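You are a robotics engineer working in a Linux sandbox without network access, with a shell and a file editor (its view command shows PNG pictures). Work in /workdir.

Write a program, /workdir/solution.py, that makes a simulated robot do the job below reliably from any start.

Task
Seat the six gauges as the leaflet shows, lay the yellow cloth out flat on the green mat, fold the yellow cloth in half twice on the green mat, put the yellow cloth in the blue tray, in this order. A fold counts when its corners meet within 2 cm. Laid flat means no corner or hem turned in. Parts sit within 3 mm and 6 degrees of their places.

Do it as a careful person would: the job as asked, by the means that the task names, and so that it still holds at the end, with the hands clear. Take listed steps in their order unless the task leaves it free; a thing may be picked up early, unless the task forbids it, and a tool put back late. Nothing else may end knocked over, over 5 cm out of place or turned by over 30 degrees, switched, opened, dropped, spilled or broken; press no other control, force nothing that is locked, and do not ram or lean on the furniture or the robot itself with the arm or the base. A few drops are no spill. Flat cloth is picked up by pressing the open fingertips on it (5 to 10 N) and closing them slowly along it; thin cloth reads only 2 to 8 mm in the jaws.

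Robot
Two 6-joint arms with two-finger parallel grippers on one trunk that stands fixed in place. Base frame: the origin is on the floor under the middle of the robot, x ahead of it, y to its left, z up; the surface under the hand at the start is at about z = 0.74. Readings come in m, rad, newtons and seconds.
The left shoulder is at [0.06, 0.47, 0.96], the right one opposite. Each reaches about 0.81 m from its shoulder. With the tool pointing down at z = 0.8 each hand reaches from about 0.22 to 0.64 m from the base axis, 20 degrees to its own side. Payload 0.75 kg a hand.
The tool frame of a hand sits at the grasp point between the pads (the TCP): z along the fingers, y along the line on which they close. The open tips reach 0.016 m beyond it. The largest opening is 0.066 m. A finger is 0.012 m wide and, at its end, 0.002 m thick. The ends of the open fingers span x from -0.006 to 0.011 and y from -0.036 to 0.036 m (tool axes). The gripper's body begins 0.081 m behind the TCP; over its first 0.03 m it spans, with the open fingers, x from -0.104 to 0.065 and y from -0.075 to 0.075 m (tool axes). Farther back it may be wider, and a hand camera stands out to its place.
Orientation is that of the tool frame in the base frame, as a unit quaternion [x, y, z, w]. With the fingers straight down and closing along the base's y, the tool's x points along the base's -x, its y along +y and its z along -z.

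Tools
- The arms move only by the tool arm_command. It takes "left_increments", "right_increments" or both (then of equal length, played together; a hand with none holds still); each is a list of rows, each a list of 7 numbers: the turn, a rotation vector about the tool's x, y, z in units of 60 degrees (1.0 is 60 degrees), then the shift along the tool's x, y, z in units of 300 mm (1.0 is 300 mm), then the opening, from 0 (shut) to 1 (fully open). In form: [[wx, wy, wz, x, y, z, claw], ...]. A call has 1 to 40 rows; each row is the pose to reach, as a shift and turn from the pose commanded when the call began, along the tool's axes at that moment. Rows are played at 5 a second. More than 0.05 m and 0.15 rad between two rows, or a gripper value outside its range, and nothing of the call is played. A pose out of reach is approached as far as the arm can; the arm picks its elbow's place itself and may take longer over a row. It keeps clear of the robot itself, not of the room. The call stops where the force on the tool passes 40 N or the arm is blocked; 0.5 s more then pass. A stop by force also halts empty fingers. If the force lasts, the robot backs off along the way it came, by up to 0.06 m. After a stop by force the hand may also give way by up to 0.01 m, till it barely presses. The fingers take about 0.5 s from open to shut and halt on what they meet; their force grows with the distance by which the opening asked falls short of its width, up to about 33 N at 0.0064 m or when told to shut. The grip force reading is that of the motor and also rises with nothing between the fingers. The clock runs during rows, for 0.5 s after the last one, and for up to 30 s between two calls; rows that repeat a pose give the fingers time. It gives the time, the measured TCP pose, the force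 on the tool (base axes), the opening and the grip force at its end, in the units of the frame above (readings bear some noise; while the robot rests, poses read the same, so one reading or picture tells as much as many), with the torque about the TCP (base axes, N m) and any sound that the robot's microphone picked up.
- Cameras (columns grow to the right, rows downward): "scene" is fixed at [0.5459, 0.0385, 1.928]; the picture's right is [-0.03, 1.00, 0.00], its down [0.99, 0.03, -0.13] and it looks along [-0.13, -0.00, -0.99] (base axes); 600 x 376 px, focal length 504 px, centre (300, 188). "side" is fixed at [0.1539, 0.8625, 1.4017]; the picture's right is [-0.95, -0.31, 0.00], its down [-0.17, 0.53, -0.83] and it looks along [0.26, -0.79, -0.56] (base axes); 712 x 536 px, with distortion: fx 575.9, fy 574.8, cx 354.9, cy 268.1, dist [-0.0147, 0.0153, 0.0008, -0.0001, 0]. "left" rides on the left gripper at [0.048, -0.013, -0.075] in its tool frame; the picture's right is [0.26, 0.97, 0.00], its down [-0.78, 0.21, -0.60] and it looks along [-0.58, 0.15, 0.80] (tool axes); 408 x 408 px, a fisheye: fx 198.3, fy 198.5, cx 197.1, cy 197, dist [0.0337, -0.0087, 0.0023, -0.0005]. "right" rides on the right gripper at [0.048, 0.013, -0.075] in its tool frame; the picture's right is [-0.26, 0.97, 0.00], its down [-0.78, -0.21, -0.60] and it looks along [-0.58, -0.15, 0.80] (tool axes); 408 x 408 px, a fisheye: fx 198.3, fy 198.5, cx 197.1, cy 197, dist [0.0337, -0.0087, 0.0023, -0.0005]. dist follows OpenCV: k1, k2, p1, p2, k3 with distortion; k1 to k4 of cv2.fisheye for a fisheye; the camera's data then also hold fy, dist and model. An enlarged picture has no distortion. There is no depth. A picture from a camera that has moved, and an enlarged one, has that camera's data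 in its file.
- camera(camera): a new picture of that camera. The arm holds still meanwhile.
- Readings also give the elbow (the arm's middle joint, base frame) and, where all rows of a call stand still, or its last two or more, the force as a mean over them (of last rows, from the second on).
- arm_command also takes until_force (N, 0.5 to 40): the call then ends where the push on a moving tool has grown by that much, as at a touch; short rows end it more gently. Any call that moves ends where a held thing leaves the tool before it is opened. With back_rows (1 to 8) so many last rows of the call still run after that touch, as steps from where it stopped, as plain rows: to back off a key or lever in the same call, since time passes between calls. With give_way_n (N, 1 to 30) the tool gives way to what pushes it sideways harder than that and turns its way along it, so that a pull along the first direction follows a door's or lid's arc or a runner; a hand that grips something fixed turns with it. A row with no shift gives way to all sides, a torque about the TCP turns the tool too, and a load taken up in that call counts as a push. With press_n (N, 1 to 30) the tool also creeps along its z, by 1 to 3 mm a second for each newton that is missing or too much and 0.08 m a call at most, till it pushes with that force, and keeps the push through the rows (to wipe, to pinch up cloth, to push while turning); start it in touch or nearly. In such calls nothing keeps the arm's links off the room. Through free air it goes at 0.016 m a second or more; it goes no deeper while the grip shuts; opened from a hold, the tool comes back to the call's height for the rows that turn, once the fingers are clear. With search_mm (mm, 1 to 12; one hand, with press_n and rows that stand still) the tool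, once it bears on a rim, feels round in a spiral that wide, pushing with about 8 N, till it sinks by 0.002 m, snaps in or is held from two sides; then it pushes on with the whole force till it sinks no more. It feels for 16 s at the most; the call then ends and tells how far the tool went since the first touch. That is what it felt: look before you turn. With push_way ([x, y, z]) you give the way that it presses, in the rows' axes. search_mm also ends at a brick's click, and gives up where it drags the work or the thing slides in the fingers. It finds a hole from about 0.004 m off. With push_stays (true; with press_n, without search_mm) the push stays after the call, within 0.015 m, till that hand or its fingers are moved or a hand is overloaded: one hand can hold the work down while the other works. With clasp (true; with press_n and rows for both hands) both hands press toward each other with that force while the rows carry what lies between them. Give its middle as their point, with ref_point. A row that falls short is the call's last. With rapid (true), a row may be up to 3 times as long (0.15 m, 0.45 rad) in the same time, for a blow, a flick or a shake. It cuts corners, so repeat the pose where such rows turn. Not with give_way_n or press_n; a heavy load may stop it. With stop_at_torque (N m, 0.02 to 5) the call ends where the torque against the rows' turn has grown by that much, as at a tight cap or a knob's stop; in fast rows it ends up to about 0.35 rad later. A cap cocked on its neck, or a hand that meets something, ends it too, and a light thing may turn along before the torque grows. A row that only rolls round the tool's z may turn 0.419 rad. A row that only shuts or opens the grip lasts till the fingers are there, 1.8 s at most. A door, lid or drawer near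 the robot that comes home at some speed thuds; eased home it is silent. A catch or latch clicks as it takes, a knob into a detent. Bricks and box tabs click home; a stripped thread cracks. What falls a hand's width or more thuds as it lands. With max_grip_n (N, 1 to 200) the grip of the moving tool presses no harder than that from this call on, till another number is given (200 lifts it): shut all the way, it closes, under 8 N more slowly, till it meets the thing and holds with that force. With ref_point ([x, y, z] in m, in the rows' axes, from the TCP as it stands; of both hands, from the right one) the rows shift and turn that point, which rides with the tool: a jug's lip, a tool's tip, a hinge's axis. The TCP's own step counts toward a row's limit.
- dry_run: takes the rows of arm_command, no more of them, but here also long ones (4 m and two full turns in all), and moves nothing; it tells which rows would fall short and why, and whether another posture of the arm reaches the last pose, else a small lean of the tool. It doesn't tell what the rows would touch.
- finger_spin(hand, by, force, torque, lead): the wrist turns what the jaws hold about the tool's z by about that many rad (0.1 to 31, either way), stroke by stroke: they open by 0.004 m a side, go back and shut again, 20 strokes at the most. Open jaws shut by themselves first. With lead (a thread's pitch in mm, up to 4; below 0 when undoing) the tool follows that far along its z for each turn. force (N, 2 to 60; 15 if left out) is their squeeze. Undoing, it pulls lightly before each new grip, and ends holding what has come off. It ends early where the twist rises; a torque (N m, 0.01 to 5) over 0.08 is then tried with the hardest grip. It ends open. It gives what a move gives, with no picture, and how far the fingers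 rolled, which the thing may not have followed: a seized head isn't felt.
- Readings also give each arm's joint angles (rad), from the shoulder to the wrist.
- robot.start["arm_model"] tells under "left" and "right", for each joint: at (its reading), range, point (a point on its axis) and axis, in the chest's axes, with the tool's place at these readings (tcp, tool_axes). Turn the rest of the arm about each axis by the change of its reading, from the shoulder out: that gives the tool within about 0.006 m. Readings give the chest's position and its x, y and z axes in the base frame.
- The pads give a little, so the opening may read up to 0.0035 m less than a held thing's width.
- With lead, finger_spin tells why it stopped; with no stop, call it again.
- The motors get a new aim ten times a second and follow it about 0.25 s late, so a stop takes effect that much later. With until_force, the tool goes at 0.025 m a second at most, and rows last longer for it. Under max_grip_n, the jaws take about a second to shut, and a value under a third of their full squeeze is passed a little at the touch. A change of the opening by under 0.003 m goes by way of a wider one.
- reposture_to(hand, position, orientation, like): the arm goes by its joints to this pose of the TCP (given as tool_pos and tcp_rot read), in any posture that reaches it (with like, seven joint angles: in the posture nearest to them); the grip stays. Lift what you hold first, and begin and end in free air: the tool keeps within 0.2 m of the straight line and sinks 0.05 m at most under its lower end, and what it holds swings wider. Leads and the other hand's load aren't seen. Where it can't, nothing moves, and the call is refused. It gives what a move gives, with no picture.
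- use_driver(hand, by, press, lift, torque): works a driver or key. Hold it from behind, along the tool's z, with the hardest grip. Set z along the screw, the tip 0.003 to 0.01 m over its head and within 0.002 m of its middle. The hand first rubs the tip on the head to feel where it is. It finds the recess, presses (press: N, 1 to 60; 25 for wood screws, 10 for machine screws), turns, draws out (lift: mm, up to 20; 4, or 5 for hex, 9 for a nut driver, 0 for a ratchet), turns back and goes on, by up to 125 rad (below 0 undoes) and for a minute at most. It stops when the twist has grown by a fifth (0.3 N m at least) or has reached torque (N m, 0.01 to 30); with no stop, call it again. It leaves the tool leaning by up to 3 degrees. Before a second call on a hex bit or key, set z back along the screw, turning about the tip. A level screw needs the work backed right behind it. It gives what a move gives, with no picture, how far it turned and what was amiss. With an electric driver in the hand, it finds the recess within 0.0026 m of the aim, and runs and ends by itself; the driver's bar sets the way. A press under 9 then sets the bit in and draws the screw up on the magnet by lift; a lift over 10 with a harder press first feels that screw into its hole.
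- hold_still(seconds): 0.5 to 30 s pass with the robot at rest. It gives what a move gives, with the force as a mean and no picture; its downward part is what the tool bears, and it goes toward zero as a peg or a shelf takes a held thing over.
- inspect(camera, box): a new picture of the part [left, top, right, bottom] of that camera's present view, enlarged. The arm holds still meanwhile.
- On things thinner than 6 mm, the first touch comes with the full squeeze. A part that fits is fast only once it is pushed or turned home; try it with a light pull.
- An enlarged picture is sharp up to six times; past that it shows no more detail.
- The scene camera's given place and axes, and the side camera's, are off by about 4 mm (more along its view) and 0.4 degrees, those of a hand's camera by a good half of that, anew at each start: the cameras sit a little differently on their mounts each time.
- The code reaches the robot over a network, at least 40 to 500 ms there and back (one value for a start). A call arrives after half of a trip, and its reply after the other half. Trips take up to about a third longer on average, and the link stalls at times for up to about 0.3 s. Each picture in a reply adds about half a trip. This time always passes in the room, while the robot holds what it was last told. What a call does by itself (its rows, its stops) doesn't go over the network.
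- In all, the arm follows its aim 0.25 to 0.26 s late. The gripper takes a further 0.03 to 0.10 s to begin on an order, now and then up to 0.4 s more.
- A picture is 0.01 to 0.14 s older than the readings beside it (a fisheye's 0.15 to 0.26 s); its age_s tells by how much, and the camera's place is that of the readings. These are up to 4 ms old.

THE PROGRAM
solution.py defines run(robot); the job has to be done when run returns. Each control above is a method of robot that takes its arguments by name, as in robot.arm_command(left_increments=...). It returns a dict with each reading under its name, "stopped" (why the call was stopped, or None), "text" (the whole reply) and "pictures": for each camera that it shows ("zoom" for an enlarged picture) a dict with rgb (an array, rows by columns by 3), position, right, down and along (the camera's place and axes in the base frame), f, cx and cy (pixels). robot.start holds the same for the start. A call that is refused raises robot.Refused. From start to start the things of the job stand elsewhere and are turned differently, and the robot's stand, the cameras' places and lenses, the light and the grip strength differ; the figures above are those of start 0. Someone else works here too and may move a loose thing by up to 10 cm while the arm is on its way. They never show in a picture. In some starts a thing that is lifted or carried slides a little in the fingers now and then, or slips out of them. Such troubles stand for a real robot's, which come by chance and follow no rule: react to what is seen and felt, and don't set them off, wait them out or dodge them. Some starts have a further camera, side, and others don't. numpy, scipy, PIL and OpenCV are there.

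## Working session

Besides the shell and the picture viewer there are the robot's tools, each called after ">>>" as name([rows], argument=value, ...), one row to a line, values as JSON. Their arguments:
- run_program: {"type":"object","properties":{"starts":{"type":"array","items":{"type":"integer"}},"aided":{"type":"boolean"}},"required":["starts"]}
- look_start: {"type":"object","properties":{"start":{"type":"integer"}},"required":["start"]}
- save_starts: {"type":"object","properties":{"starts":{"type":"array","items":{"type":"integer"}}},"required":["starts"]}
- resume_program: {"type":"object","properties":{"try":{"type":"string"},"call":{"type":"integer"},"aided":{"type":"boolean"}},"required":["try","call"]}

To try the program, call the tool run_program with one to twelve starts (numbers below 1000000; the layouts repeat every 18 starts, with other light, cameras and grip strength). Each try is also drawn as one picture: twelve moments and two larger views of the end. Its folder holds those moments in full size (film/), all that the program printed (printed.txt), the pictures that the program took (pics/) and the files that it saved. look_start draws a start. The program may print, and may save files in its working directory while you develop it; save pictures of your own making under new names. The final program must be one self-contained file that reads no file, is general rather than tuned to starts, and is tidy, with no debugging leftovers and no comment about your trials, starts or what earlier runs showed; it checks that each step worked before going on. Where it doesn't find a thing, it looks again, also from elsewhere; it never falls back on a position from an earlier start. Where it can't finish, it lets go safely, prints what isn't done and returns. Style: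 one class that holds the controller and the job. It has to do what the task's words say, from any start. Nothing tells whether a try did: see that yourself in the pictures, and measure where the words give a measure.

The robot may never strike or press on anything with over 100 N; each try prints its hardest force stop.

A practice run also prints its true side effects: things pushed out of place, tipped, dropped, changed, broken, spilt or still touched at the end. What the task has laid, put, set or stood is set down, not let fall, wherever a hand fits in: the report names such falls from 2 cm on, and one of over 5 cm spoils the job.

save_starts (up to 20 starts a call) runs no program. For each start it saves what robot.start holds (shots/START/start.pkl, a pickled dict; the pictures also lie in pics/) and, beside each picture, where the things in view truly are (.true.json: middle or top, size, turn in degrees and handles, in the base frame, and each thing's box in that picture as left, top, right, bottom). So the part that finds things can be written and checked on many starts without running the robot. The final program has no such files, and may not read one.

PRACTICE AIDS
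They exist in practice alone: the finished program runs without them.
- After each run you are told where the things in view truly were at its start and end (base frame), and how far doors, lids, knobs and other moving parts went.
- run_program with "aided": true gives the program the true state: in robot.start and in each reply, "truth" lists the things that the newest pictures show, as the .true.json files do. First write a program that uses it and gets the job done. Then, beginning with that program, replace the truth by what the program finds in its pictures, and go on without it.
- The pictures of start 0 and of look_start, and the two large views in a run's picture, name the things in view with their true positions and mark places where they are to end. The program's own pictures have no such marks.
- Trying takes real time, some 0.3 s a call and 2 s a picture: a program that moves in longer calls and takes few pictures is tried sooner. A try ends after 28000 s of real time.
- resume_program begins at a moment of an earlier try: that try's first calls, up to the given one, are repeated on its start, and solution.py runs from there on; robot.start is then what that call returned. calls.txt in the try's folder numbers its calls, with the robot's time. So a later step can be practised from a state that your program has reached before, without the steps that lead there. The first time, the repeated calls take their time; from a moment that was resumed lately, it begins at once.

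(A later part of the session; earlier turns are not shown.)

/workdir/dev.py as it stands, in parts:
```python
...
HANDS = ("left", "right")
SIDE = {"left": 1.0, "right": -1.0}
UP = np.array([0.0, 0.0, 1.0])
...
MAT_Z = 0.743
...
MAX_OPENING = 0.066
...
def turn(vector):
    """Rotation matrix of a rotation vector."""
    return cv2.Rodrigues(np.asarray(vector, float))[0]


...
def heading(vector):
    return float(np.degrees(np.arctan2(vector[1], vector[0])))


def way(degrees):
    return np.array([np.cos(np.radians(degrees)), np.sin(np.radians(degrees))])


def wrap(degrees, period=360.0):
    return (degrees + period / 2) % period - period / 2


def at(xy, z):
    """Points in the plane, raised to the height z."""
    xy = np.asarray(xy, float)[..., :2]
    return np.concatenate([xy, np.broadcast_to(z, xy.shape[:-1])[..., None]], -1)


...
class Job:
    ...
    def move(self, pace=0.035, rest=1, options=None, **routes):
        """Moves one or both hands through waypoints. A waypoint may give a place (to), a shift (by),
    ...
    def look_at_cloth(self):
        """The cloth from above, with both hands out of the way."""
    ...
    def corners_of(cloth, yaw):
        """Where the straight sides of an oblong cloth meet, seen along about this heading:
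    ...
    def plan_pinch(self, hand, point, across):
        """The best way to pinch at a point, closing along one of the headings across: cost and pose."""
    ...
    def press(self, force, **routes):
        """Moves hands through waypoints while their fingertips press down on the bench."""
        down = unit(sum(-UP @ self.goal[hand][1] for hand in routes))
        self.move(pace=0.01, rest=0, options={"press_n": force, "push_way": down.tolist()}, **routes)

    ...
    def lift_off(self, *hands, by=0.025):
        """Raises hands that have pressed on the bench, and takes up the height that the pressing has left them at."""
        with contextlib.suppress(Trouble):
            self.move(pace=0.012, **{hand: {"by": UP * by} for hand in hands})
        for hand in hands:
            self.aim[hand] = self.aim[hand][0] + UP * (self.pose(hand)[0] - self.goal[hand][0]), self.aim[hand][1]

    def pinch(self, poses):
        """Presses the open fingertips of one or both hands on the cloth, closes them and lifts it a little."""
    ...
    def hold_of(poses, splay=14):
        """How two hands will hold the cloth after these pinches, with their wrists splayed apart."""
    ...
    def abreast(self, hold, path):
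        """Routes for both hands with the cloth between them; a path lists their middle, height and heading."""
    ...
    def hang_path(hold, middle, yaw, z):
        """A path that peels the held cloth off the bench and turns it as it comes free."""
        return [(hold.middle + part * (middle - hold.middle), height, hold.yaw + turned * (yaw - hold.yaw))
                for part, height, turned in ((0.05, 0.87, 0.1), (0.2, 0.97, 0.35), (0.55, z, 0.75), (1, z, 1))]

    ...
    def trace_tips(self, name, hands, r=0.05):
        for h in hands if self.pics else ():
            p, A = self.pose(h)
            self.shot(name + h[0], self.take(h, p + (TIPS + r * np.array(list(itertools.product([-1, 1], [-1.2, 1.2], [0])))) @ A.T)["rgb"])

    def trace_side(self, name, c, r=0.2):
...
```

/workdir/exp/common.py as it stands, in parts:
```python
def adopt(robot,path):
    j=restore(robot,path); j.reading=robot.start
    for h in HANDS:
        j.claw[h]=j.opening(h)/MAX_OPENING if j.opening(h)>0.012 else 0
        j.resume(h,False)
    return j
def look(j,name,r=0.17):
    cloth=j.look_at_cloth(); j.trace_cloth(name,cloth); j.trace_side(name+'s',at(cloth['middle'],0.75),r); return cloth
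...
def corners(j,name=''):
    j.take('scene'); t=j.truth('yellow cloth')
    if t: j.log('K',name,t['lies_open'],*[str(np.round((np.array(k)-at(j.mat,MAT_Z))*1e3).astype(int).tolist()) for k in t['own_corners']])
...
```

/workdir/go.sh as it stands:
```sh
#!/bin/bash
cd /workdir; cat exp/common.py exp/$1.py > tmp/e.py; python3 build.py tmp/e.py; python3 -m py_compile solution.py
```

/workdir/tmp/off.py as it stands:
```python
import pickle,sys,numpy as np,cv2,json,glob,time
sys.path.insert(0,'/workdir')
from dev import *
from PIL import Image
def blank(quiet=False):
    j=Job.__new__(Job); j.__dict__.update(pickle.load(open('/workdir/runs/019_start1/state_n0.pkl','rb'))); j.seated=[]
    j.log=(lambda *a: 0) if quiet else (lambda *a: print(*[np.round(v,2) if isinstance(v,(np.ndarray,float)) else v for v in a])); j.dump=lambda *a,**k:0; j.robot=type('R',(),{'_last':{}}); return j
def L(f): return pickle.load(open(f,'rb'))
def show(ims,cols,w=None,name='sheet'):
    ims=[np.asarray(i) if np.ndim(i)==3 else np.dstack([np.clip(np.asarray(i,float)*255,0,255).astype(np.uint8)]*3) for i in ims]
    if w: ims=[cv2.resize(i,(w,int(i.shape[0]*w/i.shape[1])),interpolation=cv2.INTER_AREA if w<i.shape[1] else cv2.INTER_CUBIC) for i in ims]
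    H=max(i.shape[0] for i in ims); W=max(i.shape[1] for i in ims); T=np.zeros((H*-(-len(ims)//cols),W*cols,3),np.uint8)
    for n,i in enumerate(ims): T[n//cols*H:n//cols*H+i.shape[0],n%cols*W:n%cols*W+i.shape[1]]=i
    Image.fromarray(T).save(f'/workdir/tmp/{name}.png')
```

```bash
cd /workdir && cat exp/common.py && cat exp/e26.py && cat src/dbg.py && cat sl.sh lg.sh
```

```text
def adopt(robot,path):
    j=restore(robot,path); j.reading=robot.start
    for h in HANDS:
        j.claw[h]=j.opening(h)/MAX_OPENING if j.opening(h)>0.012 else 0
        j.resume(h,False)
    return j
def look(j,name,r=0.17):
    cloth=j.look_at_cloth(); j.trace_cloth(name,cloth); j.trace_side(name+'s',at(cloth['middle'],0.75),r); return cloth
def lean_pose(j,hand,point,yaws,claw,tilt=0,out=None):
    best=None
    for yaw in yaws:
        for pitch in range(8,48,2):
            A=tool_axes(yaw,pitch)
            if tilt: A=turn(np.cross(UP,at(way(out),0))*np.radians(tilt))@A
            pose=j.tips_to(at(point,MAT_Z),A,claw=claw/MAX_OPENING)
            d,b=j.stretch(hand,pose['to'],A)
            roll=abs(wrap(yaw-j.bearing(hand,point)))
            if 0.26<d<0.568 and 0.4<b<2 and roll<110:
                c=pitch+0.1*roll
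                if best is None or c<best[0]: best=c,pose
                break
    return best[1]
def skid(j,hand,corner,out,tilt=7,lead=0.018):
    pose=lean_pose(j,hand,corner,[out+90,out-90],0.066,tilt,out); A=pose['axes']
    o=at(way(out),0); y=A[:,1]*np.sign(A[:,1]@o)
    pose=j.tips_to(at(corner,MAT_Z)+lead*o-0.033*y,A,claw=1.0)
    j.touch_down({hand:pose},3); j.trace_tips('sk0',[hand],0.06)
    j.press(3,**{hand:{'claw':0.012/0.066,'by':0.027*y,'rows':6}}); j.trace_tips('sk1',[hand],0.06)
    j.lift_off(hand,by=0.05)
def drag(j,hand,point,steps,yaws,claw=0.0,force=3):
    j.touch_down({hand:lean_pose(j,hand,point,yaws,claw)},force); j.trace_tips('dr0',[hand],0.06)
    for s in steps:
        j.press(force,**{hand:{'by':at(s,0)}}); j.trace_tips('dr1',[hand],0.06)
    j.lift_off(hand,by=0.05)
def close_up(j,hand,p,name,yaw=None,pitch=35,r=0.03):
    yaw=j.bearing(hand,p) if yaw is None else yaw
    pose=j.tips_to(at(p-0.055*way(yaw),0.775),tool_axes(yaw,pitch))
    j.reach_over(hand,pose['to'],pose['axes'],1.0)
    j.shot(name,j.take(hand,at(p,0.75)+r*np.array(list(itertools.product([-1,1],[-1,1],[-.4,.4]))))['rgb'])
def corners(j,name=''):
    j.take('scene'); t=j.truth('yellow cloth')
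    if t: j.log('K',name,t['lies_open'],*[str(np.round((np.array(k)-at(j.mat,MAT_Z))*1e3).astype(int).tolist()) for k in t['own_corners']])
def dart_lay(j,k,d=0.03,op=0.044,pitch=20,outward=False,extra=0.002):
    poses={}; yaw0=wrap(heading(k[0]-k[1])-90)
    for h,c in zip(HANDS,k):
        inw=yaw0-45*SIDE[h]; p=c+d*way(inw)
        pt=next(q for q in range(pitch,47,2) if j.stretch(h,j.tips_to(at(p,MAT_Z),tool_axes(inw,q))['to'],tool_axes(inw,q))[0]<0.565)
        poses[h]=j.tips_to(at(p,MAT_Z),tool_axes(inw,pt),claw=op/MAX_OPENING,sweep=at(-SIDE[h]*way(yaw0+90)*op*0.354,0))
    hold=j.hold_of(poses)._replace(axes={h:turn(-UP*np.radians(yaw0))@poses[h]['axes'] for h in HANDS})
    j.log('span',hold.span)
    y=j.mat[1]; far=np.array([j.mat[0]+0.16,y]); near=np.array([j.mat[0]-0.15,y])
    if outward: far,near=np.array([j.mat[0]-0.2,y]),np.array([j.mat[0]+0.1,y])
    j.pinch(poses); j.trace_side('lift',at(hold.middle,0.77),0.15)
    j.move(pace=0.03,rest=4,**j.abreast(hold,j.hang_path(hold,far,0,1.06))); j.trace_side('hang',at(far,0.92),0.2); corners(j,'hang')
    path=j.drag_path(far,near,0,0.265,0.755)
    j.move(pace=0.022,**j.abreast(hold,path[:-2])); j.trace_side('low',at(near,0.77),0.15)
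    j.move(pace=0.015,**j.abreast(hold,path[-2:])); j.trace_side('end',at(near,0.77),0.15)
    if outward: return j.let_go(*HANDS)
    j.press(4,**{h:{'rows':6} for h in HANDS}); j.trace_tips('down',HANDS)
    j.press(4,**{h:{'rows':6,'claw':(op+extra)/MAX_OPENING,'by':UP*0+at(SIDE[h]*way(90)*op*0.354,0)} for h in HANDS}); j.trace_tips('open',HANDS)
    j.lift_off(*HANDS,by=0.06)
def ridge_lay(j,k,inset=0.022,op=0.044,side=0.012,end=-0.175,pull=0.012):
    poses={}; yaw0=wrap(heading(k[0]-k[1])-90)
    for h,c in zip(HANDS,k):
        p=c+(inset+op/2)*way(yaw0)-SIDE[h]*side*way(yaw0+90)
        poses[h]=dict(j.plan_pinch(h,p,[(yaw0,0)])[1],claw=op/MAX_OPENING)
    hold=j.hold_of(poses)._replace(axes={h:turn(-UP*np.radians(yaw0))@poses[h]['axes'] for h in HANDS})
    j.log('span',hold.span); drop=0.295-inset-op
    y=j.mat[1]; far=np.array([j.mat[0]+0.16,y]); near=np.array([j.mat[0]+end+inset+op+pull,y])
    j.pinch(poses)
    j.move(pace=0.03,rest=4,**j.abreast(hold,j.hang_path(hold,far,0,MAT_Z+drop+0.045))); corners(j,'hang')
    path=j.drag_path(far,near-[0.008,0],0,drop,0.772)
    j.move(pace=0.02,**j.abreast(hold,path)); j.trace_side('low',at(near,0.77),0.15); corners(j,'low')
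    j.move(pace=0.01,**j.abreast(hold,[(near,0.749,0)]))
    j.press(4,**{h:{'rows':6} for h in HANDS}); j.trace_tips('down',HANDS); corners(j,'down')
    j.press(4,**{h:{'rows':8,'claw':(op+0.003)/MAX_OPENING,'by':[-op/2-pull,0,0]} for h in HANDS}); j.trace_tips('open',HANDS)
    j.lift_off(*HANDS,by=0.06)
def ridge_lay(j,k,inset=0.045,op=0.044,side=0.012,back=0.045):
    poses={}; yaw0=wrap(heading(k[0]-k[1])-90)
    for h,c in zip(HANDS,k):
        p=c+(inset+op/2)*way(yaw0)-SIDE[h]*side*way(yaw0+90)
        poses[h]=dict(j.plan_pinch(h,p,[(yaw0,0)])[1],claw=op/MAX_OPENING)
    hold=j.hold_of(poses)._replace(axes={h:turn(-UP*np.radians(yaw0))@poses[h]['axes'] for h in HANDS})
    j.log('span',hold.span); drop=0.295-inset-op; X=np.array([1.,0])
    y=j.mat[1]; far=np.array([j.mat[0]+0.165,y]); near=np.array([j.mat[0]+0.125-drop+0.03,y])
    j.pinch(poses)
    j.move(pace=0.03,rest=4,**j.abreast(hold,j.hang_path(hold,far,0,MAT_Z+drop+0.045))); corners(j,'hang')
    h0=inset+0.03
    path=[(far+(near-far)*a,MAT_Z+h0+(drop-h0)*b,0) for a,b in ((0.05,1),(0.35,0.8),(0.65,0.45),(0.9,0.1),(1,0))]
    j.move(pace=0.02,**j.abreast(hold,path)); j.trace_side('low',at(near,0.77),0.15); corners(j,'low')
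    j.move(pace=0.01,**j.abreast(hold,[(near+back*a*X,MAT_Z+h0*b,0) for a,b in ((0.45,0.75),(0.85,0.45),(1,0.1))]))
    j.press(4,**{h:{'rows':6} for h in HANDS}); j.trace_tips('down',HANDS); corners(j,'down')
    j.press(4,**{h:{'rows':8,'claw':(op+0.003)/MAX_OPENING,'by':[-op/2-0.003,0,0]} for h in HANDS}); j.trace_tips('open',HANDS)
    j.lift_off(*HANDS,by=0.06)
def pull(j,k,by,inset=0.009,apart=0.002):
    yaw0=wrap(heading(k[0]-k[1])-90); poses={}
    for h,c in zip(HANDS,k):
        p=c+inset*(way(yaw0)-SIDE[h]*way(yaw0+90)); poses[h]=lean_pose(j,h,p,[j.bearing(h,p)],0)
    j.touch_down(poses,4); j.trace_tips('pre',HANDS)
    j.press(4,**{h:{'by':at(-by*way(yaw0)+apart*SIDE[h]*way(yaw0+90),0)} for h in HANDS}); j.trace_tips('pull',HANDS)
    j.lift_off(*HANDS,by=0.06)
def tips_of(c):
    o=c['outline']; return np.array([o[np.argmax(o@way(a))] for a in (135,225,315,45)])
def pull(j,k,to,inset=0.012):
    yaw0=wrap(heading(k[0]-k[1])-90); poses={}
    for h,c in zip(HANDS,k):
        p=c+inset*(way(yaw0)-SIDE[h]*way(yaw0+90)); poses[h]=lean_pose(j,h,p,[j.bearing(h,p)],0)
    j.touch_down(poses,4); j.trace_tips('pre',HANDS)
    j.press(4,**{h:{'by':at(t-c,0)} for h,c,t in zip(HANDS,k,to)}); j.trace_tips('pull',HANDS)
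    j.lift_off(*HANDS,by=0.06)
def pull(j,c,k,by,op=0.04,inset=0.005,side=0.01,full=0.304):
    yaw0=wrap(heading(k[0]-k[1])-90); poses={}; X,Y=way(yaw0),way(yaw0+90); o=c['outline']
    for h,t in zip(HANDS,k):
        ends=[]
        for s in side,side+op:
            near=o[np.abs((o-t)@Y*SIDE[h]+s)<0.002]; ends.append(near[np.argmin(near@X)]+inset*X)
        yaw=wrap(heading((ends[0]-ends[1])*SIDE[h])-90); p=np.mean(ends,0)+0.006*way(yaw)
        poses[h]=lean_pose(j,h,p,[yaw],op); j.log(h,yaw)
    j.touch_down(poses,4); j.trace_tips('pre',HANDS)
    gap=lambda: (j.pose('left')[0]-j.pose('right')[0])[:2]@Y
    more=full-length(k[0]-k[1]); want=gap()+more
    j.press(4,**{h:[{'by':at(SIDE[h]*Y*more/2-0.02*X,0)},{'by':at(-(by-0.02)*X,0)}] for h in HANDS}); j.trace_tips('pull',HANDS); j.log('short',want-gap()); corners(j,'pulled')
    j.lift_off(*HANDS,by=0.06)
def ridge_lay(j,k,inset=0.045,op=0.044,side=0.012,back=0.05):
    poses={}; yaw0=wrap(heading(k[0]-k[1])-90)
    for h,c in zip(HANDS,k):
        p=c+(inset+op/2)*way(yaw0)-SIDE[h]*side*way(yaw0+90)
        poses[h]=dict(j.plan_pinch(h,p,[(yaw0,0)])[1],claw=op/MAX_OPENING)
    hold=j.hold_of(poses)._replace(axes={h:turn(-UP*np.radians(yaw0))@poses[h]['axes'] for h in HANDS})
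    hold=hold._replace(span=hold.span+0.004); drop=0.295-inset-op; X=np.array([1.,0])
    y=j.mat[1]; far=np.array([j.mat[0]+0.165,y]); near=np.array([j.mat[0]+0.125-drop+0.03,y])
    j.pinch(poses)
    j.move(pace=0.03,rest=4,**j.abreast(hold,j.hang_path(hold,far,0,MAT_Z+drop+0.045))); corners(j,'hang')
    h0=inset+0.035
    path=[(far+(near-far)*a,MAT_Z+h0+(drop-h0)*b,0) for a,b in ((0.05,1),(0.35,0.8),(0.65,0.45),(0.9,0.1),(1,0))]
    j.move(pace=0.02,**j.abreast(hold,path)); corners(j,'low')
    j.move(pace=0.01,**j.abreast(hold,[(near+back*a*X,MAT_Z+h0*b,0) for a,b in ((0.4,0.75),(0.8,0.45),(1,0.15))]))
    j.let_go(*HANDS)
def run(robot):
    j=adopt(robot,'/workdir/runs/048_start54/state_flat.pkl'); j.pics=True
    c=j.look_at_cloth(); k=j.corners_of(c,0); corners(j)
    j.pics=False; ridge_lay(j,k,0.05,back=0.028); j.pics=True
    c=look(j,'b'); corners(j); k=tips_of(c)
    pull(j,c,k,0.33-(k[2:,0].mean()-k[:2,0].mean()))
    c=look(j,'c'); corners(j)
    # debugging aids (not in the final build)
    def log(self, *a):
        if not hasattr(self, "_f"):
            import time; self._f = open("log.txt", "w"); self._t = time.time(); self._np = 0; self._calls = []
        import time
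        fmt = lambda v: np.array2string(np.asarray(v, float), precision=4 if np.abs(v).max() < 1.5 else 1, suppress_small=True, max_line_width=300).replace("\n", "") if isinstance(v, np.ndarray) and v.size else (f"{v:.4g}" if isinstance(v, (float, np.floating)) else str(v))
        self._f.write(f"[c{self.robot._n} t{self.reading['time_s']:.0f} w{time.time() - self._t:.0f}] " + " ".join(" ".join(fmt(v).split()) for v in a) + "\n"); self._f.flush()

    def trace_call(self, rows, options):
        r = self.reading
        import pickle
        with open("calls.pkl", "ab") as f:
            for h in rows: pickle.dump(dict(h=h, aim=self.inverse(h, *self.aim[h], self.read_joints(h), true=False), q=self.read_joints(h), J=self.forward(h, self.read_joints(h))[2], F=r[h + "_ft_force"], T=r[h + "_torque"], opt=options, stopped=r["stopped"]), f)
        extra = [l for l in r["text"].split("\n") if not l.startswith(("time_s", "left_", "right_", "chest", "left joints", "right joints", "stops so far"))]
        self.log("  mv", len(next(iter(rows.values()))), *[f"{h[0]}:{np.round(self.pose(h)[0], 3).tolist()} e{np.round((self.pose(h)[0] - self.goal[h][0]) * 1e3, 1).tolist()} F{np.round(r[h + '_ft_force']).astype(int).tolist()} w{self.opening(h) * 1e3:.1f} g{r[h + '_finger_force']}".replace(", ", ",") for h in rows], *([options] if options else []), *extra)

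    def trace_picture(self, camera, picture):
        pass

    def dump(self, name, **data):
        import pickle
        self.log("dump", name)
        pickle.dump(data, open(f"d_{self.robot._n:04d}_{name}.pkl", "wb"))

    def save_state(self, name):
        import pickle
        pickle.dump({k: v for k, v in self.__dict__.items() if k not in ("robot", "_f", "_t", "_np", "_calls")}, open(f"state_{name}.pkl", "wb"))
        self.log("STATE", name)

    def truth(self, name):
        for t in self.robot._last.get("truth", []):
            if t["name"] == name: return t


    def before_pinch(self, hand, pose):
        t = self.truth("yellow cloth")
        if t:
            p = pose["to"] + pose["axes"] @ TIPS; k = np.array(t["own_corners"]); c = k[length(k - p).argmin()]
            self.log("corner-from-pinch", hand, (c - p) * 1e3)

    pics = False

    def shot(self, name, rgb):
        cv2.imwrite(f"z_{self.robot._n:04d}_{name}.jpg", rgb[..., ::-1])

    def trace_mask(self, name, image, mask):
        if self.pics:
            v = image.copy(); cv2.drawContours(v, cv2.findContours(mask.astype(np.uint8), 0, 1)[0], -1, (255, 0, 255)); self.shot(name, v)

    def trace_tips(self, name, hands, r=0.05):
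        for h in hands if self.pics else ():
            p, A = self.pose(h)
            self.shot(name + h[0], self.take(h, p + (TIPS + r * np.array(list(itertools.product([-1, 1], [-1.2, 1.2], [0])))) @ A.T)["rgb"])

    def trace_side(self, name, c, r=0.2):
        if not self.pics: return
        if "side" not in self.frames:
            try: self.frames["side"] = self.wrap_picture(self.robot.camera(camera="side")["pictures"]["side"], "side")
            except Exception: self.frames["side"] = None
        if self.frames["side"] is None: return
        px = self.project(self.frames["side"], np.asarray(c) + r * np.array(list(itertools.product([-.8, .8], [-1, 1], [-.7, .7]))))
        self.shot(name, self.enlarge("side", np.clip(px.min(0), 0, [690, 510]), np.clip(px.max(0), 20, [712, 536]))["rgb"])

    def trace_cloth(self, name, cloth):
        t = self.truth("yellow cloth"); rect = cv2.minAreaRect((cloth["outline"] * 1e3).astype(np.float32))
        self.log("CLOTH", name, "area", cloth["area"] / 0.09, "rect", np.sort(rect[1]), round(wrap(rect[2], 90)), "mid", cloth["middle"] - self.mat)
        if t:
            k = np.array(t["own_corners"])
            self.log("  TRUE", t["lies_open"], t["top_z"], "gaps", np.array([round(length(a - b) * 1e3) for a, b in itertools.combinations(k, 2)]), "z", (k[:, 2] - MAT_Z) * 1e3)
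        self.shot(name, cloth["image"]); self.save_state(name)

    def trace_pair(self, pair):
        t = self.truth("yellow cloth")
        if t: self.log("  true corner dist", *[round(length(np.array(t["own_corners"])[:, :2] - g["at"]).min() * 1e3) for g in pair])
#!/bin/bash
# short log of the newest run
W=${W:-170} /workdir/lg.sh $1 | cut -d' ' -f1,4- | grep -v "locate\|dump\|STATE\|tray \| mv "
#!/bin/bash
# lg.sh [start] : log of newest run
cd /workdir; d=$(ls -d runs/*_start${1:-*} | tail -1); cut -c1-${W:-200} $d/log.txt | tr -s ' '
```

```bash
cd /workdir && cat src/p1_arm.py src/p3_room.py
```

```text
    # ---------------------------------------------------------------- arms

    def __init__(self, robot):
        self.robot = robot
        self.reading = robot.start
        self.chain, self.aim, self.goal, self.claw = {}, {}, {}, {}
        self.joints, self.slide, self.offset = {}, {}, {}
        self.error, self.doubt, self.mount = {}, {}, {}
        self.gain, self.frames = {}, {}
        chest = np.array(robot.start["chest position"])
        used = [0, 1, 3, 4, 5, 6]
        for hand in HANDS:
            model = robot.start["arm_model"][hand]
            chain = self.chain[hand] = {
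                "at": np.array(model["at"])[used], "range": np.array(model["range"])[used],
                "point": np.array(model["point"])[used] + chest, "axis": unit(np.array(model["axis"])[used]),
                "tcp": np.array(model["tcp"]) + chest,
                "axes": turn(turn_of(np.array(model["tool_axes"]).T))}
            self.aim[hand] = self.goal[hand] = chain["tcp"], chain["axes"]
            self.claw[hand] = min(1.0, self.opening(hand) / MAX_OPENING)
            self.joints[hand] = chain["at"].copy()
            self.slide[hand], self.offset[hand] = np.zeros(6), np.zeros(3)
            self.error[hand] = np.zeros(18)
            self.doubt[hand] = np.diag(np.r_[0.02, 0.01, 0.015, 0.06, 0.025, 0.05, 0.012, 0.02, 0.02,
                                             [0.002] * 3, [0.006, 0.006, 0.03], [0.008, 0.008, 0.003]] ** 2)
            picture = self.wrap_picture(robot.start["pictures"][hand], hand)
            self.mount[hand] = {"shift": np.zeros(3), "turn": picture["axes"] @ chain["axes"],
                                "place": (picture["place"] - chain["tcp"]) @ chain["axes"]}
        #INIT

    def opening(self, hand):
        return self.reading[hand + "_gripper_width"]

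    def forward(self, hand, joints):
        """Tool pose and Jacobian of the arm as its motors know it."""
        chain = self.chain[hand]
        rotation, shift, axes, points = np.eye(3), np.zeros(3), [], []
        for axis, point, angle in zip(chain["axis"], chain["point"], joints - chain["at"]):
            axes.append(rotation @ axis)
            points.append(rotation @ point + shift)
            step = turn(axis * angle)
            shift = shift + rotation @ (point - step @ point)
            rotation = rotation @ step
        place, axes = rotation @ chain["tcp"] + shift, np.array(axes)
        return place, rotation @ chain["axes"], np.vstack([np.cross(axes, place - np.array(points)).T, axes.T])

    def true_forward(self, hand, joints):
        """The same, corrected by the calibration: joint offsets, sag, tool offset and base offset."""
        error = self.error[hand]
        bent = joints + error[:6]
        bent[[1, 2, 4]] -= error[6:9] * self.forward(hand, joints)[2][2, [1, 2, 4]]
        place, axes, jacobian = self.forward(hand, bent)
        return place + axes @ error[9:12] + error[15:], axes @ turn(error[12:15]), jacobian

    def inverse(self, hand, place, axes, joints, true=True):
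        joints = joints.copy()
        for _ in range(40):
            now, now_axes, jacobian = (self.true_forward if true else self.forward)(hand, joints)
            miss = np.r_[place - now, turn_of(axes @ now_axes.T)]
            if np.abs(miss).max() < 3e-5:
                return joints
            step = np.linalg.solve(jacobian.T @ jacobian + 1e-6 * np.eye(6), jacobian.T @ miss)
            joints += step / max(1.0, np.abs(step).max() / 0.3)
        raise Trouble(f"the {hand} hand cannot reach {np.round(place, 2)}")

    def read_joints(self, hand):
        """Joint angles, refined by the finer reading of the tool's pose."""
        rough = np.array(self.reading[hand + "_joint angles"])[[0, 1, 3, 4, 5, 6]]
        place, axes, jacobian = self.forward(hand, rough)
        miss = np.array(self.reading[hand + "_tool_pos"]) - place
        return rough + jacobian[:3].T @ np.linalg.solve(jacobian[:3] @ jacobian[:3].T + 1e-3 * np.eye(3), miss)

    def pose(self, hand):
        """Where the tool truly is."""
        return self.true_forward(hand, self.read_joints(hand))[:2]

    def learn_pose(self, hand, joints, place, axes, noise):
        """Kalman update of the calibration from one measured tool pose."""
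        now, now_axes, jacobian = self.true_forward(hand, joints)
        effect = np.zeros((6, 18))
        effect[:, :6] = jacobian
        effect[:, 6:9] = -jacobian[:, [1, 2, 4]] * jacobian[2, [1, 2, 4]]
        effect[:3, 9:12] = effect[3:, 12:15] = now_axes
        effect[:3, 15:] = np.eye(3)
        doubt = self.doubt[hand] + effect.T @ effect * 1e-7
        gain = doubt @ effect.T @ np.linalg.inv(effect @ doubt @ effect.T + noise)
        self.error[hand] = self.error[hand] + gain @ np.r_[place - now, turn_of(axes @ now_axes.T)]
        self.doubt[hand] = (np.eye(18) - gain @ effect) @ doubt

    def lag(self, hand, joints, slide):
        """How far each motor's aim must lead its joint to overcome weight and friction."""
        lever = -self.forward(hand, joints)[2][2]
        middle = np.array([2, 12 - 42 * lever[1], -9 + 20 * lever[2], -11, 1 - 45 * lever[4], 5])
        width = np.array([2.5, 4 + 27 * lever[1], 7.5, 0, 3.5, 2.5])
        return (middle + width * slide) * 1e-3

    def stretch(self, hand, place, axes):
        """Distance from shoulder to wrist, and the wrist's bend (below 0 if upward), at a tool pose."""
        wrist = place - WRIST_LENGTH * axes[:, 2] - self.chain[hand]["point"][1]
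        distance = length(wrist)
        slope = np.arcsin(wrist[2] / distance) - np.arccos(min(1.0, distance / 0.606))
        forearm = np.r_[np.cos(slope) * unit(wrist[:2]), np.sin(slope)]
        under = np.r_[np.sin(slope) * unit(wrist[:2]), -np.cos(slope)]
        return distance, np.copysign(np.arccos(np.clip(forearm @ axes[:, 2], -1, 1)), under @ axes[:, 2])

    def bearing(self, hand, place):
        return heading(np.asarray(place)[:2] - self.chain[hand]["point"][1][:2])

    def least_pitch(self, hand, place, yaw, limit=0.555, most=80):
        """The smallest lean with which a place is in easy reach, or None."""
        for pitch in range(most + 1):
            distance, bend = self.stretch(hand, place, tool_axes(yaw, pitch))
            if distance < limit and 0.4 < bend < 2.0:
                return pitch
        return None

    def easy_axes(self, hand, place, yaw=None, pitch=0):
        """A comfortable tool orientation for a place."""
        yaw = self.bearing(hand, place) if yaw is None else yaw
        least = self.least_pitch(hand, place, yaw)
        least = 45 if least is None else least
        while pitch > least and self.stretch(hand, place, tool_axes(yaw, pitch))[1] < 0.4:
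            pitch -= 2
        return tool_axes(yaw, max(pitch, least))

    def plan(self, routes, pace):
        """Cuts the hands' waypoints into equally many true poses, all within reach, with their openings."""
        paths = {hand: [] for hand in routes}
        now = {hand: (*self.goal[hand], self.claw[hand]) for hand in routes}
        for points in zip(*routes.values()):
            ends, rows = {}, 1
            for hand, point in zip(routes, points):
                place, axes, claw = now[hand]
                ends[hand] = (np.asarray(point.get("to", place), float) + point.get("by", 0.0),
                              point.get("axes", axes), point.get("claw", claw))
                rows = max(rows, point.get("rows", 1), length(ends[hand][0] - place) / pace,
                           length(turn_of(axes.T @ ends[hand][1])) / min(0.13, 8 * pace))
            for hand in routes:
                (place, axes, claw), end = now[hand], ends[hand]
                spin = turn_of(axes.T @ end[1])
                for part in np.linspace(0, 1, int(np.ceil(rows - 1e-6)) + 1)[1:]:
                    between, turned = place + part * (end[0] - place), axes @ turn(part * spin)
                    wrist = between - WRIST_LENGTH * turned[:, 2] - self.chain[hand]["point"][1]
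                    excess = length(wrist[:2]) - np.sqrt(max(0.0, FULL_REACH ** 2 - wrist[2] ** 2))
                    between[:2] -= max(0.0, excess) * unit(wrist[:2])
                    paths[hand].append((between, turned, claw + part * (end[2] - claw)))
            now = ends
        return paths

    def move(self, pace=0.035, rest=1, options=None, **routes):
        """Moves one or both hands through waypoints. A waypoint may give a place (to), a shift (by),
        an orientation (axes), an opening (claw) and a least number of rows."""
        routes = {hand: route if isinstance(route, list) else [route] for hand, route in routes.items()}
        paths, aims, ends = self.plan(routes, pace), {}, {}
        for hand, path in paths.items():
            joints, slide = self.joints[hand], self.slide[hand]
            aims[hand] = [(*self.aim[hand], self.claw[hand])]
            for place, axes, claw in path:
                before, joints = joints, self.inverse(hand, place - self.offset[hand], axes, joints)
                if abs(joints[3]) > max(2.3, abs(before[3])):
                    raise Trouble(f"the {hand} wrist would have to flip")
                slide = np.clip(slide + (joints - before) / 0.002, -1, 1)
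                aims[hand].append((*self.forward(hand, joints + self.lag(hand, joints, slide))[:2], claw))
            ends[hand] = joints, slide, path[-1][:2]
        for hand in paths:
            self.joints[hand], self.slide[hand], self.goal[hand] = ends[hand]
        self.play(aims, rest, options or {})

    def play(self, aims, rest, options):
        """Sends motor aims as rows; it is trouble if they are stopped or end far from the goal."""
        rows = {hand: [] for hand in aims}
        for pairs in zip(*(zip(aim, aim[1:]) for aim in aims.values())):
            spins = [turn_of(start[1].T @ end[1]) for start, end in pairs]
            count = max(max(length(end[0] - start[0]) / 0.048, length(spin) / 0.145, 1.0)
                        for (start, end), spin in zip(pairs, spins))
            for hand, (start, end), spin in zip(aims, pairs, spins):
                for part in np.linspace(0, 1, int(np.ceil(count)) + 1)[1:]:
                    rows[hand].append((start[0] + part * (end[0] - start[0]), start[1] @ turn(part * spin),
                                       start[2] + part * (end[2] - start[2])))
        rows = {hand: path + path[-1:] * rest for hand, path in rows.items()}
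        for first in range(0, len(next(iter(rows.values()))), 40):
            call = {}
            for hand, path in rows.items():
                place, axes = self.aim[hand]
                call[hand + "_increments"] = [
                    np.r_[turn_of(axes.T @ row[1]) / (np.pi / 3), (row[0] - place) @ axes / 0.3,
                          np.clip(row[2], 0, 1)].tolist() for row in path[first:first + 40]]
            self.reading = self.robot.arm_command(**call, **options)
            for hand, path in rows.items():
                last = path[first:first + 40][-1]
                self.aim[hand], self.claw[hand] = last[:2], last[2]
            self.trace_call(rows, options)  #dbg
            if self.reading["stopped"] or "out of reach" in self.reading["text"]:
                short = max(length(self.pose(hand)[0] - self.goal[hand][0]) for hand in rows)
                for hand in rows:
                    self.resume(hand, exact=bool(self.reading["stopped"]))
                if self.reading["stopped"] or short > 0.025:
                    raise Trouble(self.reading["stopped"] or "a pose is out of reach")
                return

    def resume(self, hand, exact):
        """Takes up the pose at which a call has left a hand."""
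        joints = self.joints[hand] = self.read_joints(hand)
        self.goal[hand], self.offset[hand] = self.pose(hand), np.zeros(3)
        self.aim[hand] = self.forward(hand, joints + (0 if exact else self.lag(hand, joints, 0)))[:2]
        if self.claw[hand] > 0:
            self.claw[hand] = min(1.0, self.opening(hand) / MAX_OPENING)

    def trim(self, hand, point=np.zeros(3), share=1.0):
        """Makes later moves allow for how far a point of the tool rests from where it was sent."""
        (place, axes), (sent, sent_axes, _) = self.pose(hand), self.true_forward(hand, self.joints[hand])
        self.offset[hand] = self.offset[hand] + share * (place - sent + (axes - sent_axes) @ point - self.offset[hand])

    def regain_posture(self, hand, place, axes):
        """Goes by the joints to a pose in free air, in the arm's usual posture."""
        joints = self.chain[hand]["at"]
        for part in np.linspace(0, 1, 9)[1:]:
            start, start_axes = self.chain[hand]["tcp"], self.chain[hand]["axes"]
            joints = self.inverse(hand, start + part * (place - start), start_axes @ turn(part * turn_of(start_axes.T @ axes)), joints)
        aim = self.forward(hand, joints + self.lag(hand, joints, 0))[:2]
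        self.reading = self.robot.reposture_to(hand=hand, position=aim[0].tolist(), like=np.insert(joints, 2, 0).tolist(),
                                               orientation=Rotation.from_matrix(aim[1]).as_quat().tolist())
        self.aim[hand], self.goal[hand], self.joints[hand], self.offset[hand] = aim, (place, axes), joints, np.zeros(3)

    def park(self, *hands):
        """Raises the hands and draws them back out of the overhead camera's view."""
        routes = {}
        for hand in hands:
            place, axes = self.goal[hand]
            raised = at(place, max(place[2], 0.92))
            if self.stretch(hand, raised, axes)[0] > 0.575:
                raised[:2] -= 0.03 * way(self.bearing(hand, place))
            between = np.array([min(place[0], 0.3), 0.25 * SIDE[hand], 1.04])
            routes[hand] = [{"to": raised}, {"to": between, "axes": self.easy_axes(hand, between)},
                            {"to": np.array([0.15, 0.22 * SIDE[hand], 1.06]), "axes": tool_axes(-70 * SIDE[hand])}]
            if length(place - routes[hand][2]["to"]) < 0.02:
                del routes[hand]
        try:
            if routes:
                self.move(pace=0.045, rest=0, **routes)
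        except Trouble:
            for hand, (_, between, parked) in routes.items():
                self.regain_posture(hand, between["to"], between["axes"])
                self.move(pace=0.045, rest=0, **{hand: parked})

    # ---------------------------------------------------------------- keeping clear

    @staticmethod
    def gripper_shape(opening):
        """Points on the gripper's outside, in tool axes."""
        def block(x, y, z, counts):
            return list(itertools.product(*(np.linspace(*span, count) for span, count in zip((x, y, z), counts))))

        points = (block((-0.035, 0.035), (-0.075, 0.075), (-0.072, -0.105), (5, 9, 2))
                  + block((0.03, 0.062), (-0.025, 0.025), (-0.066, -0.09), (3, 4, 2))
                  + block((-0.11, -0.03), (-0.025, 0.025), (-0.095, -0.14), (5, 3, 2))
                  + block((-0.035, 0.035), (-0.035, 0.035), (-0.12, -0.22), (3, 3, 4)))
        for z in np.linspace(TIP_LENGTH, -0.065, 9):
            flare = min(1.0, (TIP_LENGTH - z) / 0.061)
            for side in (-1, 1):
                points += block((-0.005 - 0.018 * flare, 0.009 + 0.018 * flare),
                                (side * opening / 2, side * (opening / 2 + 0.003 + 0.027 * flare)), (z, z), (4, 3, 1))
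        return np.array(points)

    def clearance(self, place, axes, opening, posts):
        """The least gap between the gripper and upright posts, each given as (x, y, radius, top)."""
        points, posts = place + self.gripper_shape(opening) @ axes.T, np.reshape(posts, (-1, 4))
        posts = posts[length(posts[:, :2] - place[:2]) < 0.25]
        points = points[points[:, 2] < posts[:, 3].max(initial=0) + 0.03]
        beside = length(points[:, None, :2] - posts[:, :2]) - posts[:, 2]
        above = points[:, 2:] - posts[:, 3]
        return np.where((beside > 0) & (above > 0), np.hypot(beside, above), np.maximum(beside, above)).min(initial=0.03)

    def hand_gap(self, poses):
        """The least gap between the two grippers at these poses."""
        one, other = (place + self.gripper_shape(0.05)[::2] @ axes.T for place, axes in poses)
        return length(one[:, None] - other).min()

    @staticmethod
    def tips_to(point, axes, **more):
        """A waypoint that brings the fingertips, rather than the grasp point, to a point."""
        return {"to": np.asarray(point) - axes @ TIPS, "axes": axes, **more}

    def tips(self, hand):
        place, axes = self.goal[hand]
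        return place + axes @ TIPS

    def reach_over(self, hand, place, axes, claw):
        """Brings a hand down to a pose from above."""
        now, now_axes = self.goal[hand]
        route = [{"to": at(now, max(now[2], 0.88)), "claw": claw}] if now[2] < 0.88 and length((place - now)[:2]) > 0.05 else []
        if length((place - now)[:2]) > 0.05:
            route.append({"to": at(place, max(place[2], 0.89)), "axes": axes, "claw": claw})
        self.move(**{hand: route + [{"to": place, "axes": axes, "claw": claw}]})
```

```bash
cd /workdir && for s in 54 55 57 58; do echo "== $s"; grep -h "PINCH\|TAUT\|WIDE\|SPREAD\|TRUE\|TROUBLE\|corner dist" runs/048_start$s/log.txt | cut -d' ' -f4- | tr -s ' ' | sed -e 's/SPREAD \(True\|False\).*/S \1/' -e 's/gaps.*//' -e 's/ [0-9.]*N//g' -e 's/true corner dist/d/' -e 's/PINCH/P/' -e 's/\[.* \([0-9.]*\) *\]/\1/' | tr '\n' '|' | sed 's/TRUE/\n/g' | cut -c1-110 | tail -14; echo; done; sed -n 1,60p src/p0_head.py | grep -n "=" | head -40
```

```text
== 54

 0.2 0.803 |P 2.6mm|
 0.44 0.782 |d 103 59|S True|P 2.3mm 2.6mm|TAUT 0.2389 0.2266|
 0.49 0.781 |d 7 3|S True|P 2.0mm 2.3mm|WIDE 0.2564 0.2489|
 0.96 0.759 |P 2.6mm 2.6mm|

== 55
 0.31 0.796 |d 54 4|S True|P 2.3mm 7.9mm|WIDE 0.2742 [0.2777]|
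 0.26 0.787 |d 32 18|S True|P 8.6mm 6.6mm|WIDE 0.2755 [0.2816]|
 0.29 0.788 |d 20 3|S True|P 3.0mm 2.3mm|TAUT 0.2557 0.2457|TROUBLE the right hand cannot reach 0.75|
 0.32 0.789 |d 80 2|S True|P 2.3mm 2.0mm|WIDE 0.2875 [0.2921]|
 0.52 0.77 |d 52 10|S True|P 3.6mm 2.0mm|WIDE 0.2912 [0.291]|
 0.52 0.776 |d 85 7|S True|P 2.6mm 3.0mm|WIDE 0.2797 [0.2817]|
 0.57 0.766 |d 18 24|S True|P 2.6mm 2.3mm|WIDE 0.2637 [0.2572]|
 0.62 0.776 |d 22 58|S True|P 5.0mm 3.0mm|WIDE 0.2581 [0.2494]|
 0.57 0.778 |d 13 58|S False|P 2.6mm 2.6mm|WIDE 0.26 0.2411|
 0.65 0.77 |d 17 3|S True|P 2.6mm 3.6mm|WIDE 0.2583 0.2612|
 0.57 0.771 |d 10 5|S True|P 2.3mm 3.0mm|WIDE 0.2618 [0.2629]|
 0.81 0.767 |d 17 12|S False|P 2.6mm 8.6mm|WIDE 0.2586 [0.2554]|
 0.94 0.761 |d 11 13|S True|P 2.0mm 9.2mm|WIDE 0.2589 [0.2663]|
 0.79 0.763 |d 7 5|S False|P 2.6mm 2.6mm|WIDE 0.26 0.2544|

== 57
 0.79 0.768 |d 3 1|S False|P 2.4mm 8.2mm|WIDE 0.2627 [0.2675]|
 0.96 0.76 |d 4 5|S True|P 11.3mm 8.2mm|WIDE 0.2622 [0.2652]|
 0.85 0.759 |d 3 3|S False|P 2.4mm 1.9mm|WIDE 0.2579 [0.2654]|
 0.92 0.762 |d 5 3|S True|P 8.6mm 2.2mm|WIDE 0.2649 [0.2648]|
 0.79 0.767 |d 9 5|S False|P 2.4mm 2.6mm|WIDE 0.2582 [0.261]|
 0.93 0.761 |d 5 4|S True|P 2.6mm 2.4mm|WIDE 0.2648 [0.2634]|
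 0.71 0.764 |d 3 5|S False|P 2.6mm 2.6mm|WIDE 0.2642 [0.2643]|
 0.89 0.768 |d 5 3|S True|P 2.6mm 2.6mm|WIDE 0.2578 [0.2574]|
 0.68 0.781 |d 5 5|S False|P 2.4mm 3.6mm|WIDE 0.255 [0.2598]|
 0.9 0.764 |d 4 5|S True|P 2.6mm 2.6mm|WIDE 0.2582 [0.2613]|
 0.7 0.773 |d 4 4|S False|P 2.4mm 3.1mm|WIDE 0.2585 [0.2595]|
 0.9 0.762 |d 2 6|S True|P 2.4mm 2.4mm|WIDE 0.2566 [0.2561]|
 0.79 0.765 |d 5 3|S False|P 2.6mm 2.6mm|WIDE 0.2614 [0.2575]|
 0.95 0.76 |d 5 4|S True|P 2.4mm 2.6mm|WIDE 0.2616 [0.2616]|

== 58
 0.67 0.765 |d 32 30|S False|P 2.3mm 2.6mm|WIDE 0.2654 [0.2588]|
 0.52 0.76 |d 3 3|S True|P 2.3mm 2.0mm|WIDE 0.2649 [0.2618]|
 0.83 0.778 |d 11 3|S False|P 9.9mm 2.0mm|WIDE 0.2671 [0.2641]|
 0.98 0.759 |d 6 5|S True|P 7.2mm 2.0mm|WIDE 0.2646 [0.2663]|
 0.8 0.766 |d 4 4|S False|P 2.0mm 2.6mm|WIDE 0.2628 [0.2581]|
 0.91 0.762 |d 2 6|S True|P 2.3mm 3.5mm|WIDE 0.2614 [0.264]|
 0.77 0.766 |d 15 3|S False|P 9.0mm 2.0mm|WIDE 0.261 [0.2569]|
 0.94 0.76 |d 6 7|S True|P 8.7mm 2.0mm|WIDE 0.2635 [0.2649]|
 0.8 0.77 |d 12 4|S True|P 3.2mm 2.6mm|WIDE 0.2615 [0.2601]|
 0.68 0.766 |d 15 15|S False|P 2.9mm 2.6mm|WIDE 0.2626 [0.2579]|
 0.82 0.761 |d 8 3|S True|P 1.7mm 2.6mm|WIDE 0.2636 [0.2638]|
 0.96 0.769 |d 4 4|S True|P 2.0mm 2.6mm|WIDE 0.26 0.2634|
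 0.8 0.77 |d 4 4|S False|P 2.3mm 2.6mm|WIDE 0.2658 [0.26]|
 0.92 0.761 |d 4 4|S True|P 2.6mm 2.3mm|WIDE 0.2616 [0.2626]|

15:HANDS = ("left", "right")
16:SIDE = {"left": 1.0, "right": -1.0}
17:UP = np.array([0.0, 0.0, 1.0])
19:TABLE_Z = 0.74
20:MAT_Z = 0.743
21:MAT_SIZE = np.array([0.38, 0.40])
22:MAT_COLOUR = np.array([85.0, 130.0, 104.0])
23:MAP_ORIGIN = np.array([0.15, -0.80])
24:MAP_SHAPE = (750, 1650)
25:MAP_STEP = 0.001
27:MAX_OPENING = 0.066
28:TIP_LENGTH = 0.016
29:TIP_CORNER = 0.008
30:TIPS = np.array([0.002, 0.0, TIP_LENGTH])
31:WRIST_LENGTH = 0.2
32:FULL_REACH = 0.582
50:def tool_axes(yaw, pitch=0.0):
56:    vector = np.asarray(vector, float)
57:    return vector / (np.linalg.norm(vector, axis=-1, keepdims=True) + 1e-12)
```

```bash
cd /workdir && grep -h "PINCH" runs/05[0-9]_start54/log.txt runs/060*/log.txt | cut -d' ' -f4- | tr '\n' '|'; echo; sed -n 28,75p src/p0_head.py; ls runs/048_start57 | head -50 | tr '\n' ' '; cat zs.py
```

```text
PINCH 2.3mm 26.9N 0.0mm 21.5N|PINCH 2.6mm 26.9N 2.3mm 27.3N|PINCH 2.3mm 26.9N 2.6mm 12.0N|PINCH 2.3mm 26.9N 2.3mm 27.3N|PINCH 2.3mm 27.6N 2.6mm 25.1N|PINCH 2.3mm 27.2N 2.3mm 27.4N|
TIP_LENGTH = 0.016
TIP_CORNER = 0.008
TIPS = np.array([0.002, 0.0, TIP_LENGTH])
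WRIST_LENGTH = 0.2
FULL_REACH = 0.582
#CONSTANTS


class Trouble(Exception):
    """A step did not work out."""


def turn(vector):
    """Rotation matrix of a rotation vector."""
    return cv2.Rodrigues(np.asarray(vector, float))[0]


def turn_of(matrix):
    """Rotation vector of a rotation matrix."""
    return Rotation.from_matrix(matrix).as_rotvec()


def tool_axes(yaw, pitch=0.0):
    """Tool pointing down, its fingers leaning by pitch toward the heading yaw (degrees)."""
    return turn(UP * np.radians(yaw)) @ turn([0, -np.radians(pitch), 0]) @ np.diag([-1.0, 1.0, -1.0])


def unit(vector):
    vector = np.asarray(vector, float)
    return vector / (np.linalg.norm(vector, axis=-1, keepdims=True) + 1e-12)


def length(vector):
    return np.linalg.norm(vector, axis=-1)


def heading(vector):
    return float(np.degrees(np.arctan2(vector[1], vector[0])))


def way(degrees):
    return np.array([np.cos(np.radians(degrees)), np.sin(np.radians(degrees))])


def wrap(degrees, period=360.0):
    return (degrees + period / 2) % period - period / 2


calls.pkl calls.txt d_0018_gauges.pkl d_0021_hover.pkl d_0025_sight.pkl d_0027_sight.pkl d_0029_sight.pkl d_0031_sight.pkl d_0033_sight.pkl d_0038_hover.pkl d_0042_sight.pkl d_0044_sight.pkl d_0046_sight.pkl d_0048_sight.pkl d_0050_sight.pkl d_0055_hover.pkl d_0059_sight.pkl d_0061_sight.pkl d_0063_sight.pkl d_0065_sight.pkl d_0067_sight.pkl d_0072_hover.pkl d_0076_sight.pkl d_0078_sight.pkl d_0080_sight.pkl d_0082_sight.pkl d_0084_sight.pkl d_0089_hover.pkl d_0093_sight.pkl d_0095_sight.pkl d_0097_sight.pkl d_0099_sight.pkl d_0101_sight.pkl d_0106_hover.pkl d_0110_sight.pkl d_0112_sight.pkl d_0114_sight.pkl d_0117_sight.pkl d_0119_sight.pkl d_0121_sight.pkl d_0123_sight.pkl d_0131_gauges.pkl d_0136_cloth.pkl d_0150_cloth.pkl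 d_0170_cloth.pkl d_0186_cloth.pkl d_0202_cloth.pkl d_0218_cloth.pkl d_0234_cloth.pkl d_0250_cloth.pkl """zs.py RUNGLOB [cols] [w] [pattern]: sheet of z_*.jpg shots"""
import sys; sys.path.insert(0,'/workdir/tmp')
from off import *
a=sys.argv+[None]*4
F=sorted(glob.glob(f'/workdir/runs/{a[1]}*/z_*{a[4] or ""}*')); ims=[]
w=int(a[3] or 300)
for f in F:
    i=np.array(Image.open(f)); i=cv2.resize(i,(w,int(i.shape[0]*w/i.shape[1])),interpolation=cv2.INTER_AREA); cv2.putText(i,f.split('start')[1].split('/')[0]+':'+f.split('z_')[-1][:-4].lstrip('0'),(2,12),0,0.45,(255,255,255),1); ims.append(i)
show(ims,int(a[2] or 6))
```

```bash
cd /workdir && cat >> exp/common.py <<'EOF'
def hem_lay(j,k,inset=0.012,op=0.046,side=0.012,back=0.015,tilt=8,pull=0.07,taut=0.005,force=4):
    poses={}; yaw0=wrap(heading(k[0]-k[1])-90); X=np.array([1.,0])
    for h,c in zip(HANDS,k):
        p=c+(inset+op/2)*way(yaw0)-SIDE[h]*side*way(yaw0+90)
        poses[h]=dict(j.plan_pinch(h,p,[(yaw0,0)])[1],claw=op/MAX_OPENING)
    hold=j.hold_of(poses)._replace(axes={h:turn([0,-np.radians(tilt),0])@turn(-UP*np.radians(yaw0))@poses[h]['axes'] for h in HANDS})
    hold=hold._replace(span=hold.span+0.002+taut); drop=0.3-inset-op
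    y=j.mat[1]; far=np.array([j.mat[0]+0.17,y]); near=np.array([j.mat[0]-0.165+inset+pull-back,y])
    j.pinch(poses)
    j.move(pace=0.03,rest=4,**j.abreast(hold,j.hang_path(hold,far,0,MAT_Z+drop+0.045))); corners(j,'hang')
    h0=inset+0.02
    path=[(far+(near-far)*a,MAT_Z+h0+(drop-h0)*b,0) for a,b in ((0.04,1),(0.3,0.8),(0.55,0.55),(0.75,0.25),(0.88,0.06),(1,0))]
    j.move(pace=0.02,**j.abreast(hold,path)); corners(j,'low'); j.trace_side('low',at(near,0.77),0.15); j.trace_tips('low',HANDS)
    j.move(pace=0.008,**j.abreast(hold,[(near+back*a*X,MAT_Z+h0*b,0) for a,b in ((0.1,0.75),(0.6,0.45),(1,0.15))]))
    j.press(force,**{h:{'rows':6} for h in HANDS}); j.trace_tips('down',HANDS); j.trace_side('down',at(near,0.77),0.15); corners(j,'down')
    j.press(force,**{h:[{'rows':4,'claw':0.02/MAX_OPENING,'by':[-0.01,0,0]},{'by':[0.02-pull,0,0]}] for h in HANDS}); j.trace_tips('open',HANDS); corners(j,'open')
    j.lift_off(*HANDS,by=0.06)
EOF
cat > exp/e28.py <<'EOF'
def run(robot):
    j=adopt(robot,'/workdir/runs/048_start54/state_flat.pkl'); j.pics=True
    c=j.look_at_cloth(); k=j.corners_of(c,0); corners(j)
    hem_lay(j,k)
    c=look(j,'b'); corners(j)
EOF
./go.sh e28
```

```text
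(no output)
```

>>> resume_program(try="048_start54", call=241, aided=true)

```text
start 54: the program ran to its end; ended at 433 s after 41 calls; force stops 0; side effects: none; picture: runs/061_start54/film.png
truly, at the start (base frame, m): green plug gauge middle [0.396, 0.455, 0.778], turned 117.0 degrees; orange plug gauge middle [0.448, 0.182, 0.778], turned -88.0 degrees; blue plug gauge middle [0.429, 0.287, 0.778], turned 132.0 degrees; black plug gauge middle [0.367, 0.279, 0.778], turned -102.0 degrees; small ring gauge middle [0.382, 0.208, 0.748], turned -111.0 degrees; large ring gauge middle [0.416, 0.368, 0.75], turned -20.0 degrees; yellow cloth middle [0.371, -0.418, 0.763], its own corners [[0.287, -0.414, 0.754], [0.326, -0.486, 0.742], [0.335, -0.471, 0.775], [0.435, -0.321, 0.741]], 20% lying open; green mat top [0.461, -0.03, 0.743], turned 90.0 degrees; cloth tray top [0.586, -0.365, 0.744], turned -90.0 degrees; gauge stand middle [0.536, 0.305, 0.762], turned -90.0 degrees; blue tray middle [0.586, -0.365, 0.755], turned -90.0 degrees; leaflet middle [0.784, -0.017, 0.873], turned -93.0 degrees
truly, at the end (base frame, m): green plug gauge middle [0.562, 0.38, 0.792], turned 107.0 degrees; orange plug gauge middle [0.563, 0.332, 0.792], turned -66.0 degrees; blue plug gauge middle [0.564, 0.282, 0.792], turned 148.0 degrees; black plug gauge middle [0.565, 0.23, 0.792], turned -34.0 degrees; small ring gauge middle [0.508, 0.351, 0.778], turned -126.0 degrees; large ring gauge middle [0.51, 0.259, 0.78], turned 10.0 degrees; yellow cloth middle [0.444, -0.035, 0.747], its own corners [[0.304, 0.104, 0.744], [0.588, 0.11, 0.744], [0.585, -0.18, 0.744], [0.304, -0.172, 0.744]], 88% lying open; green mat top [0.461, -0.03,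 0.743], turned 90.0 degrees; cloth tray top [0.586, -0.365, 0.744], turned -90.0 degrees
```

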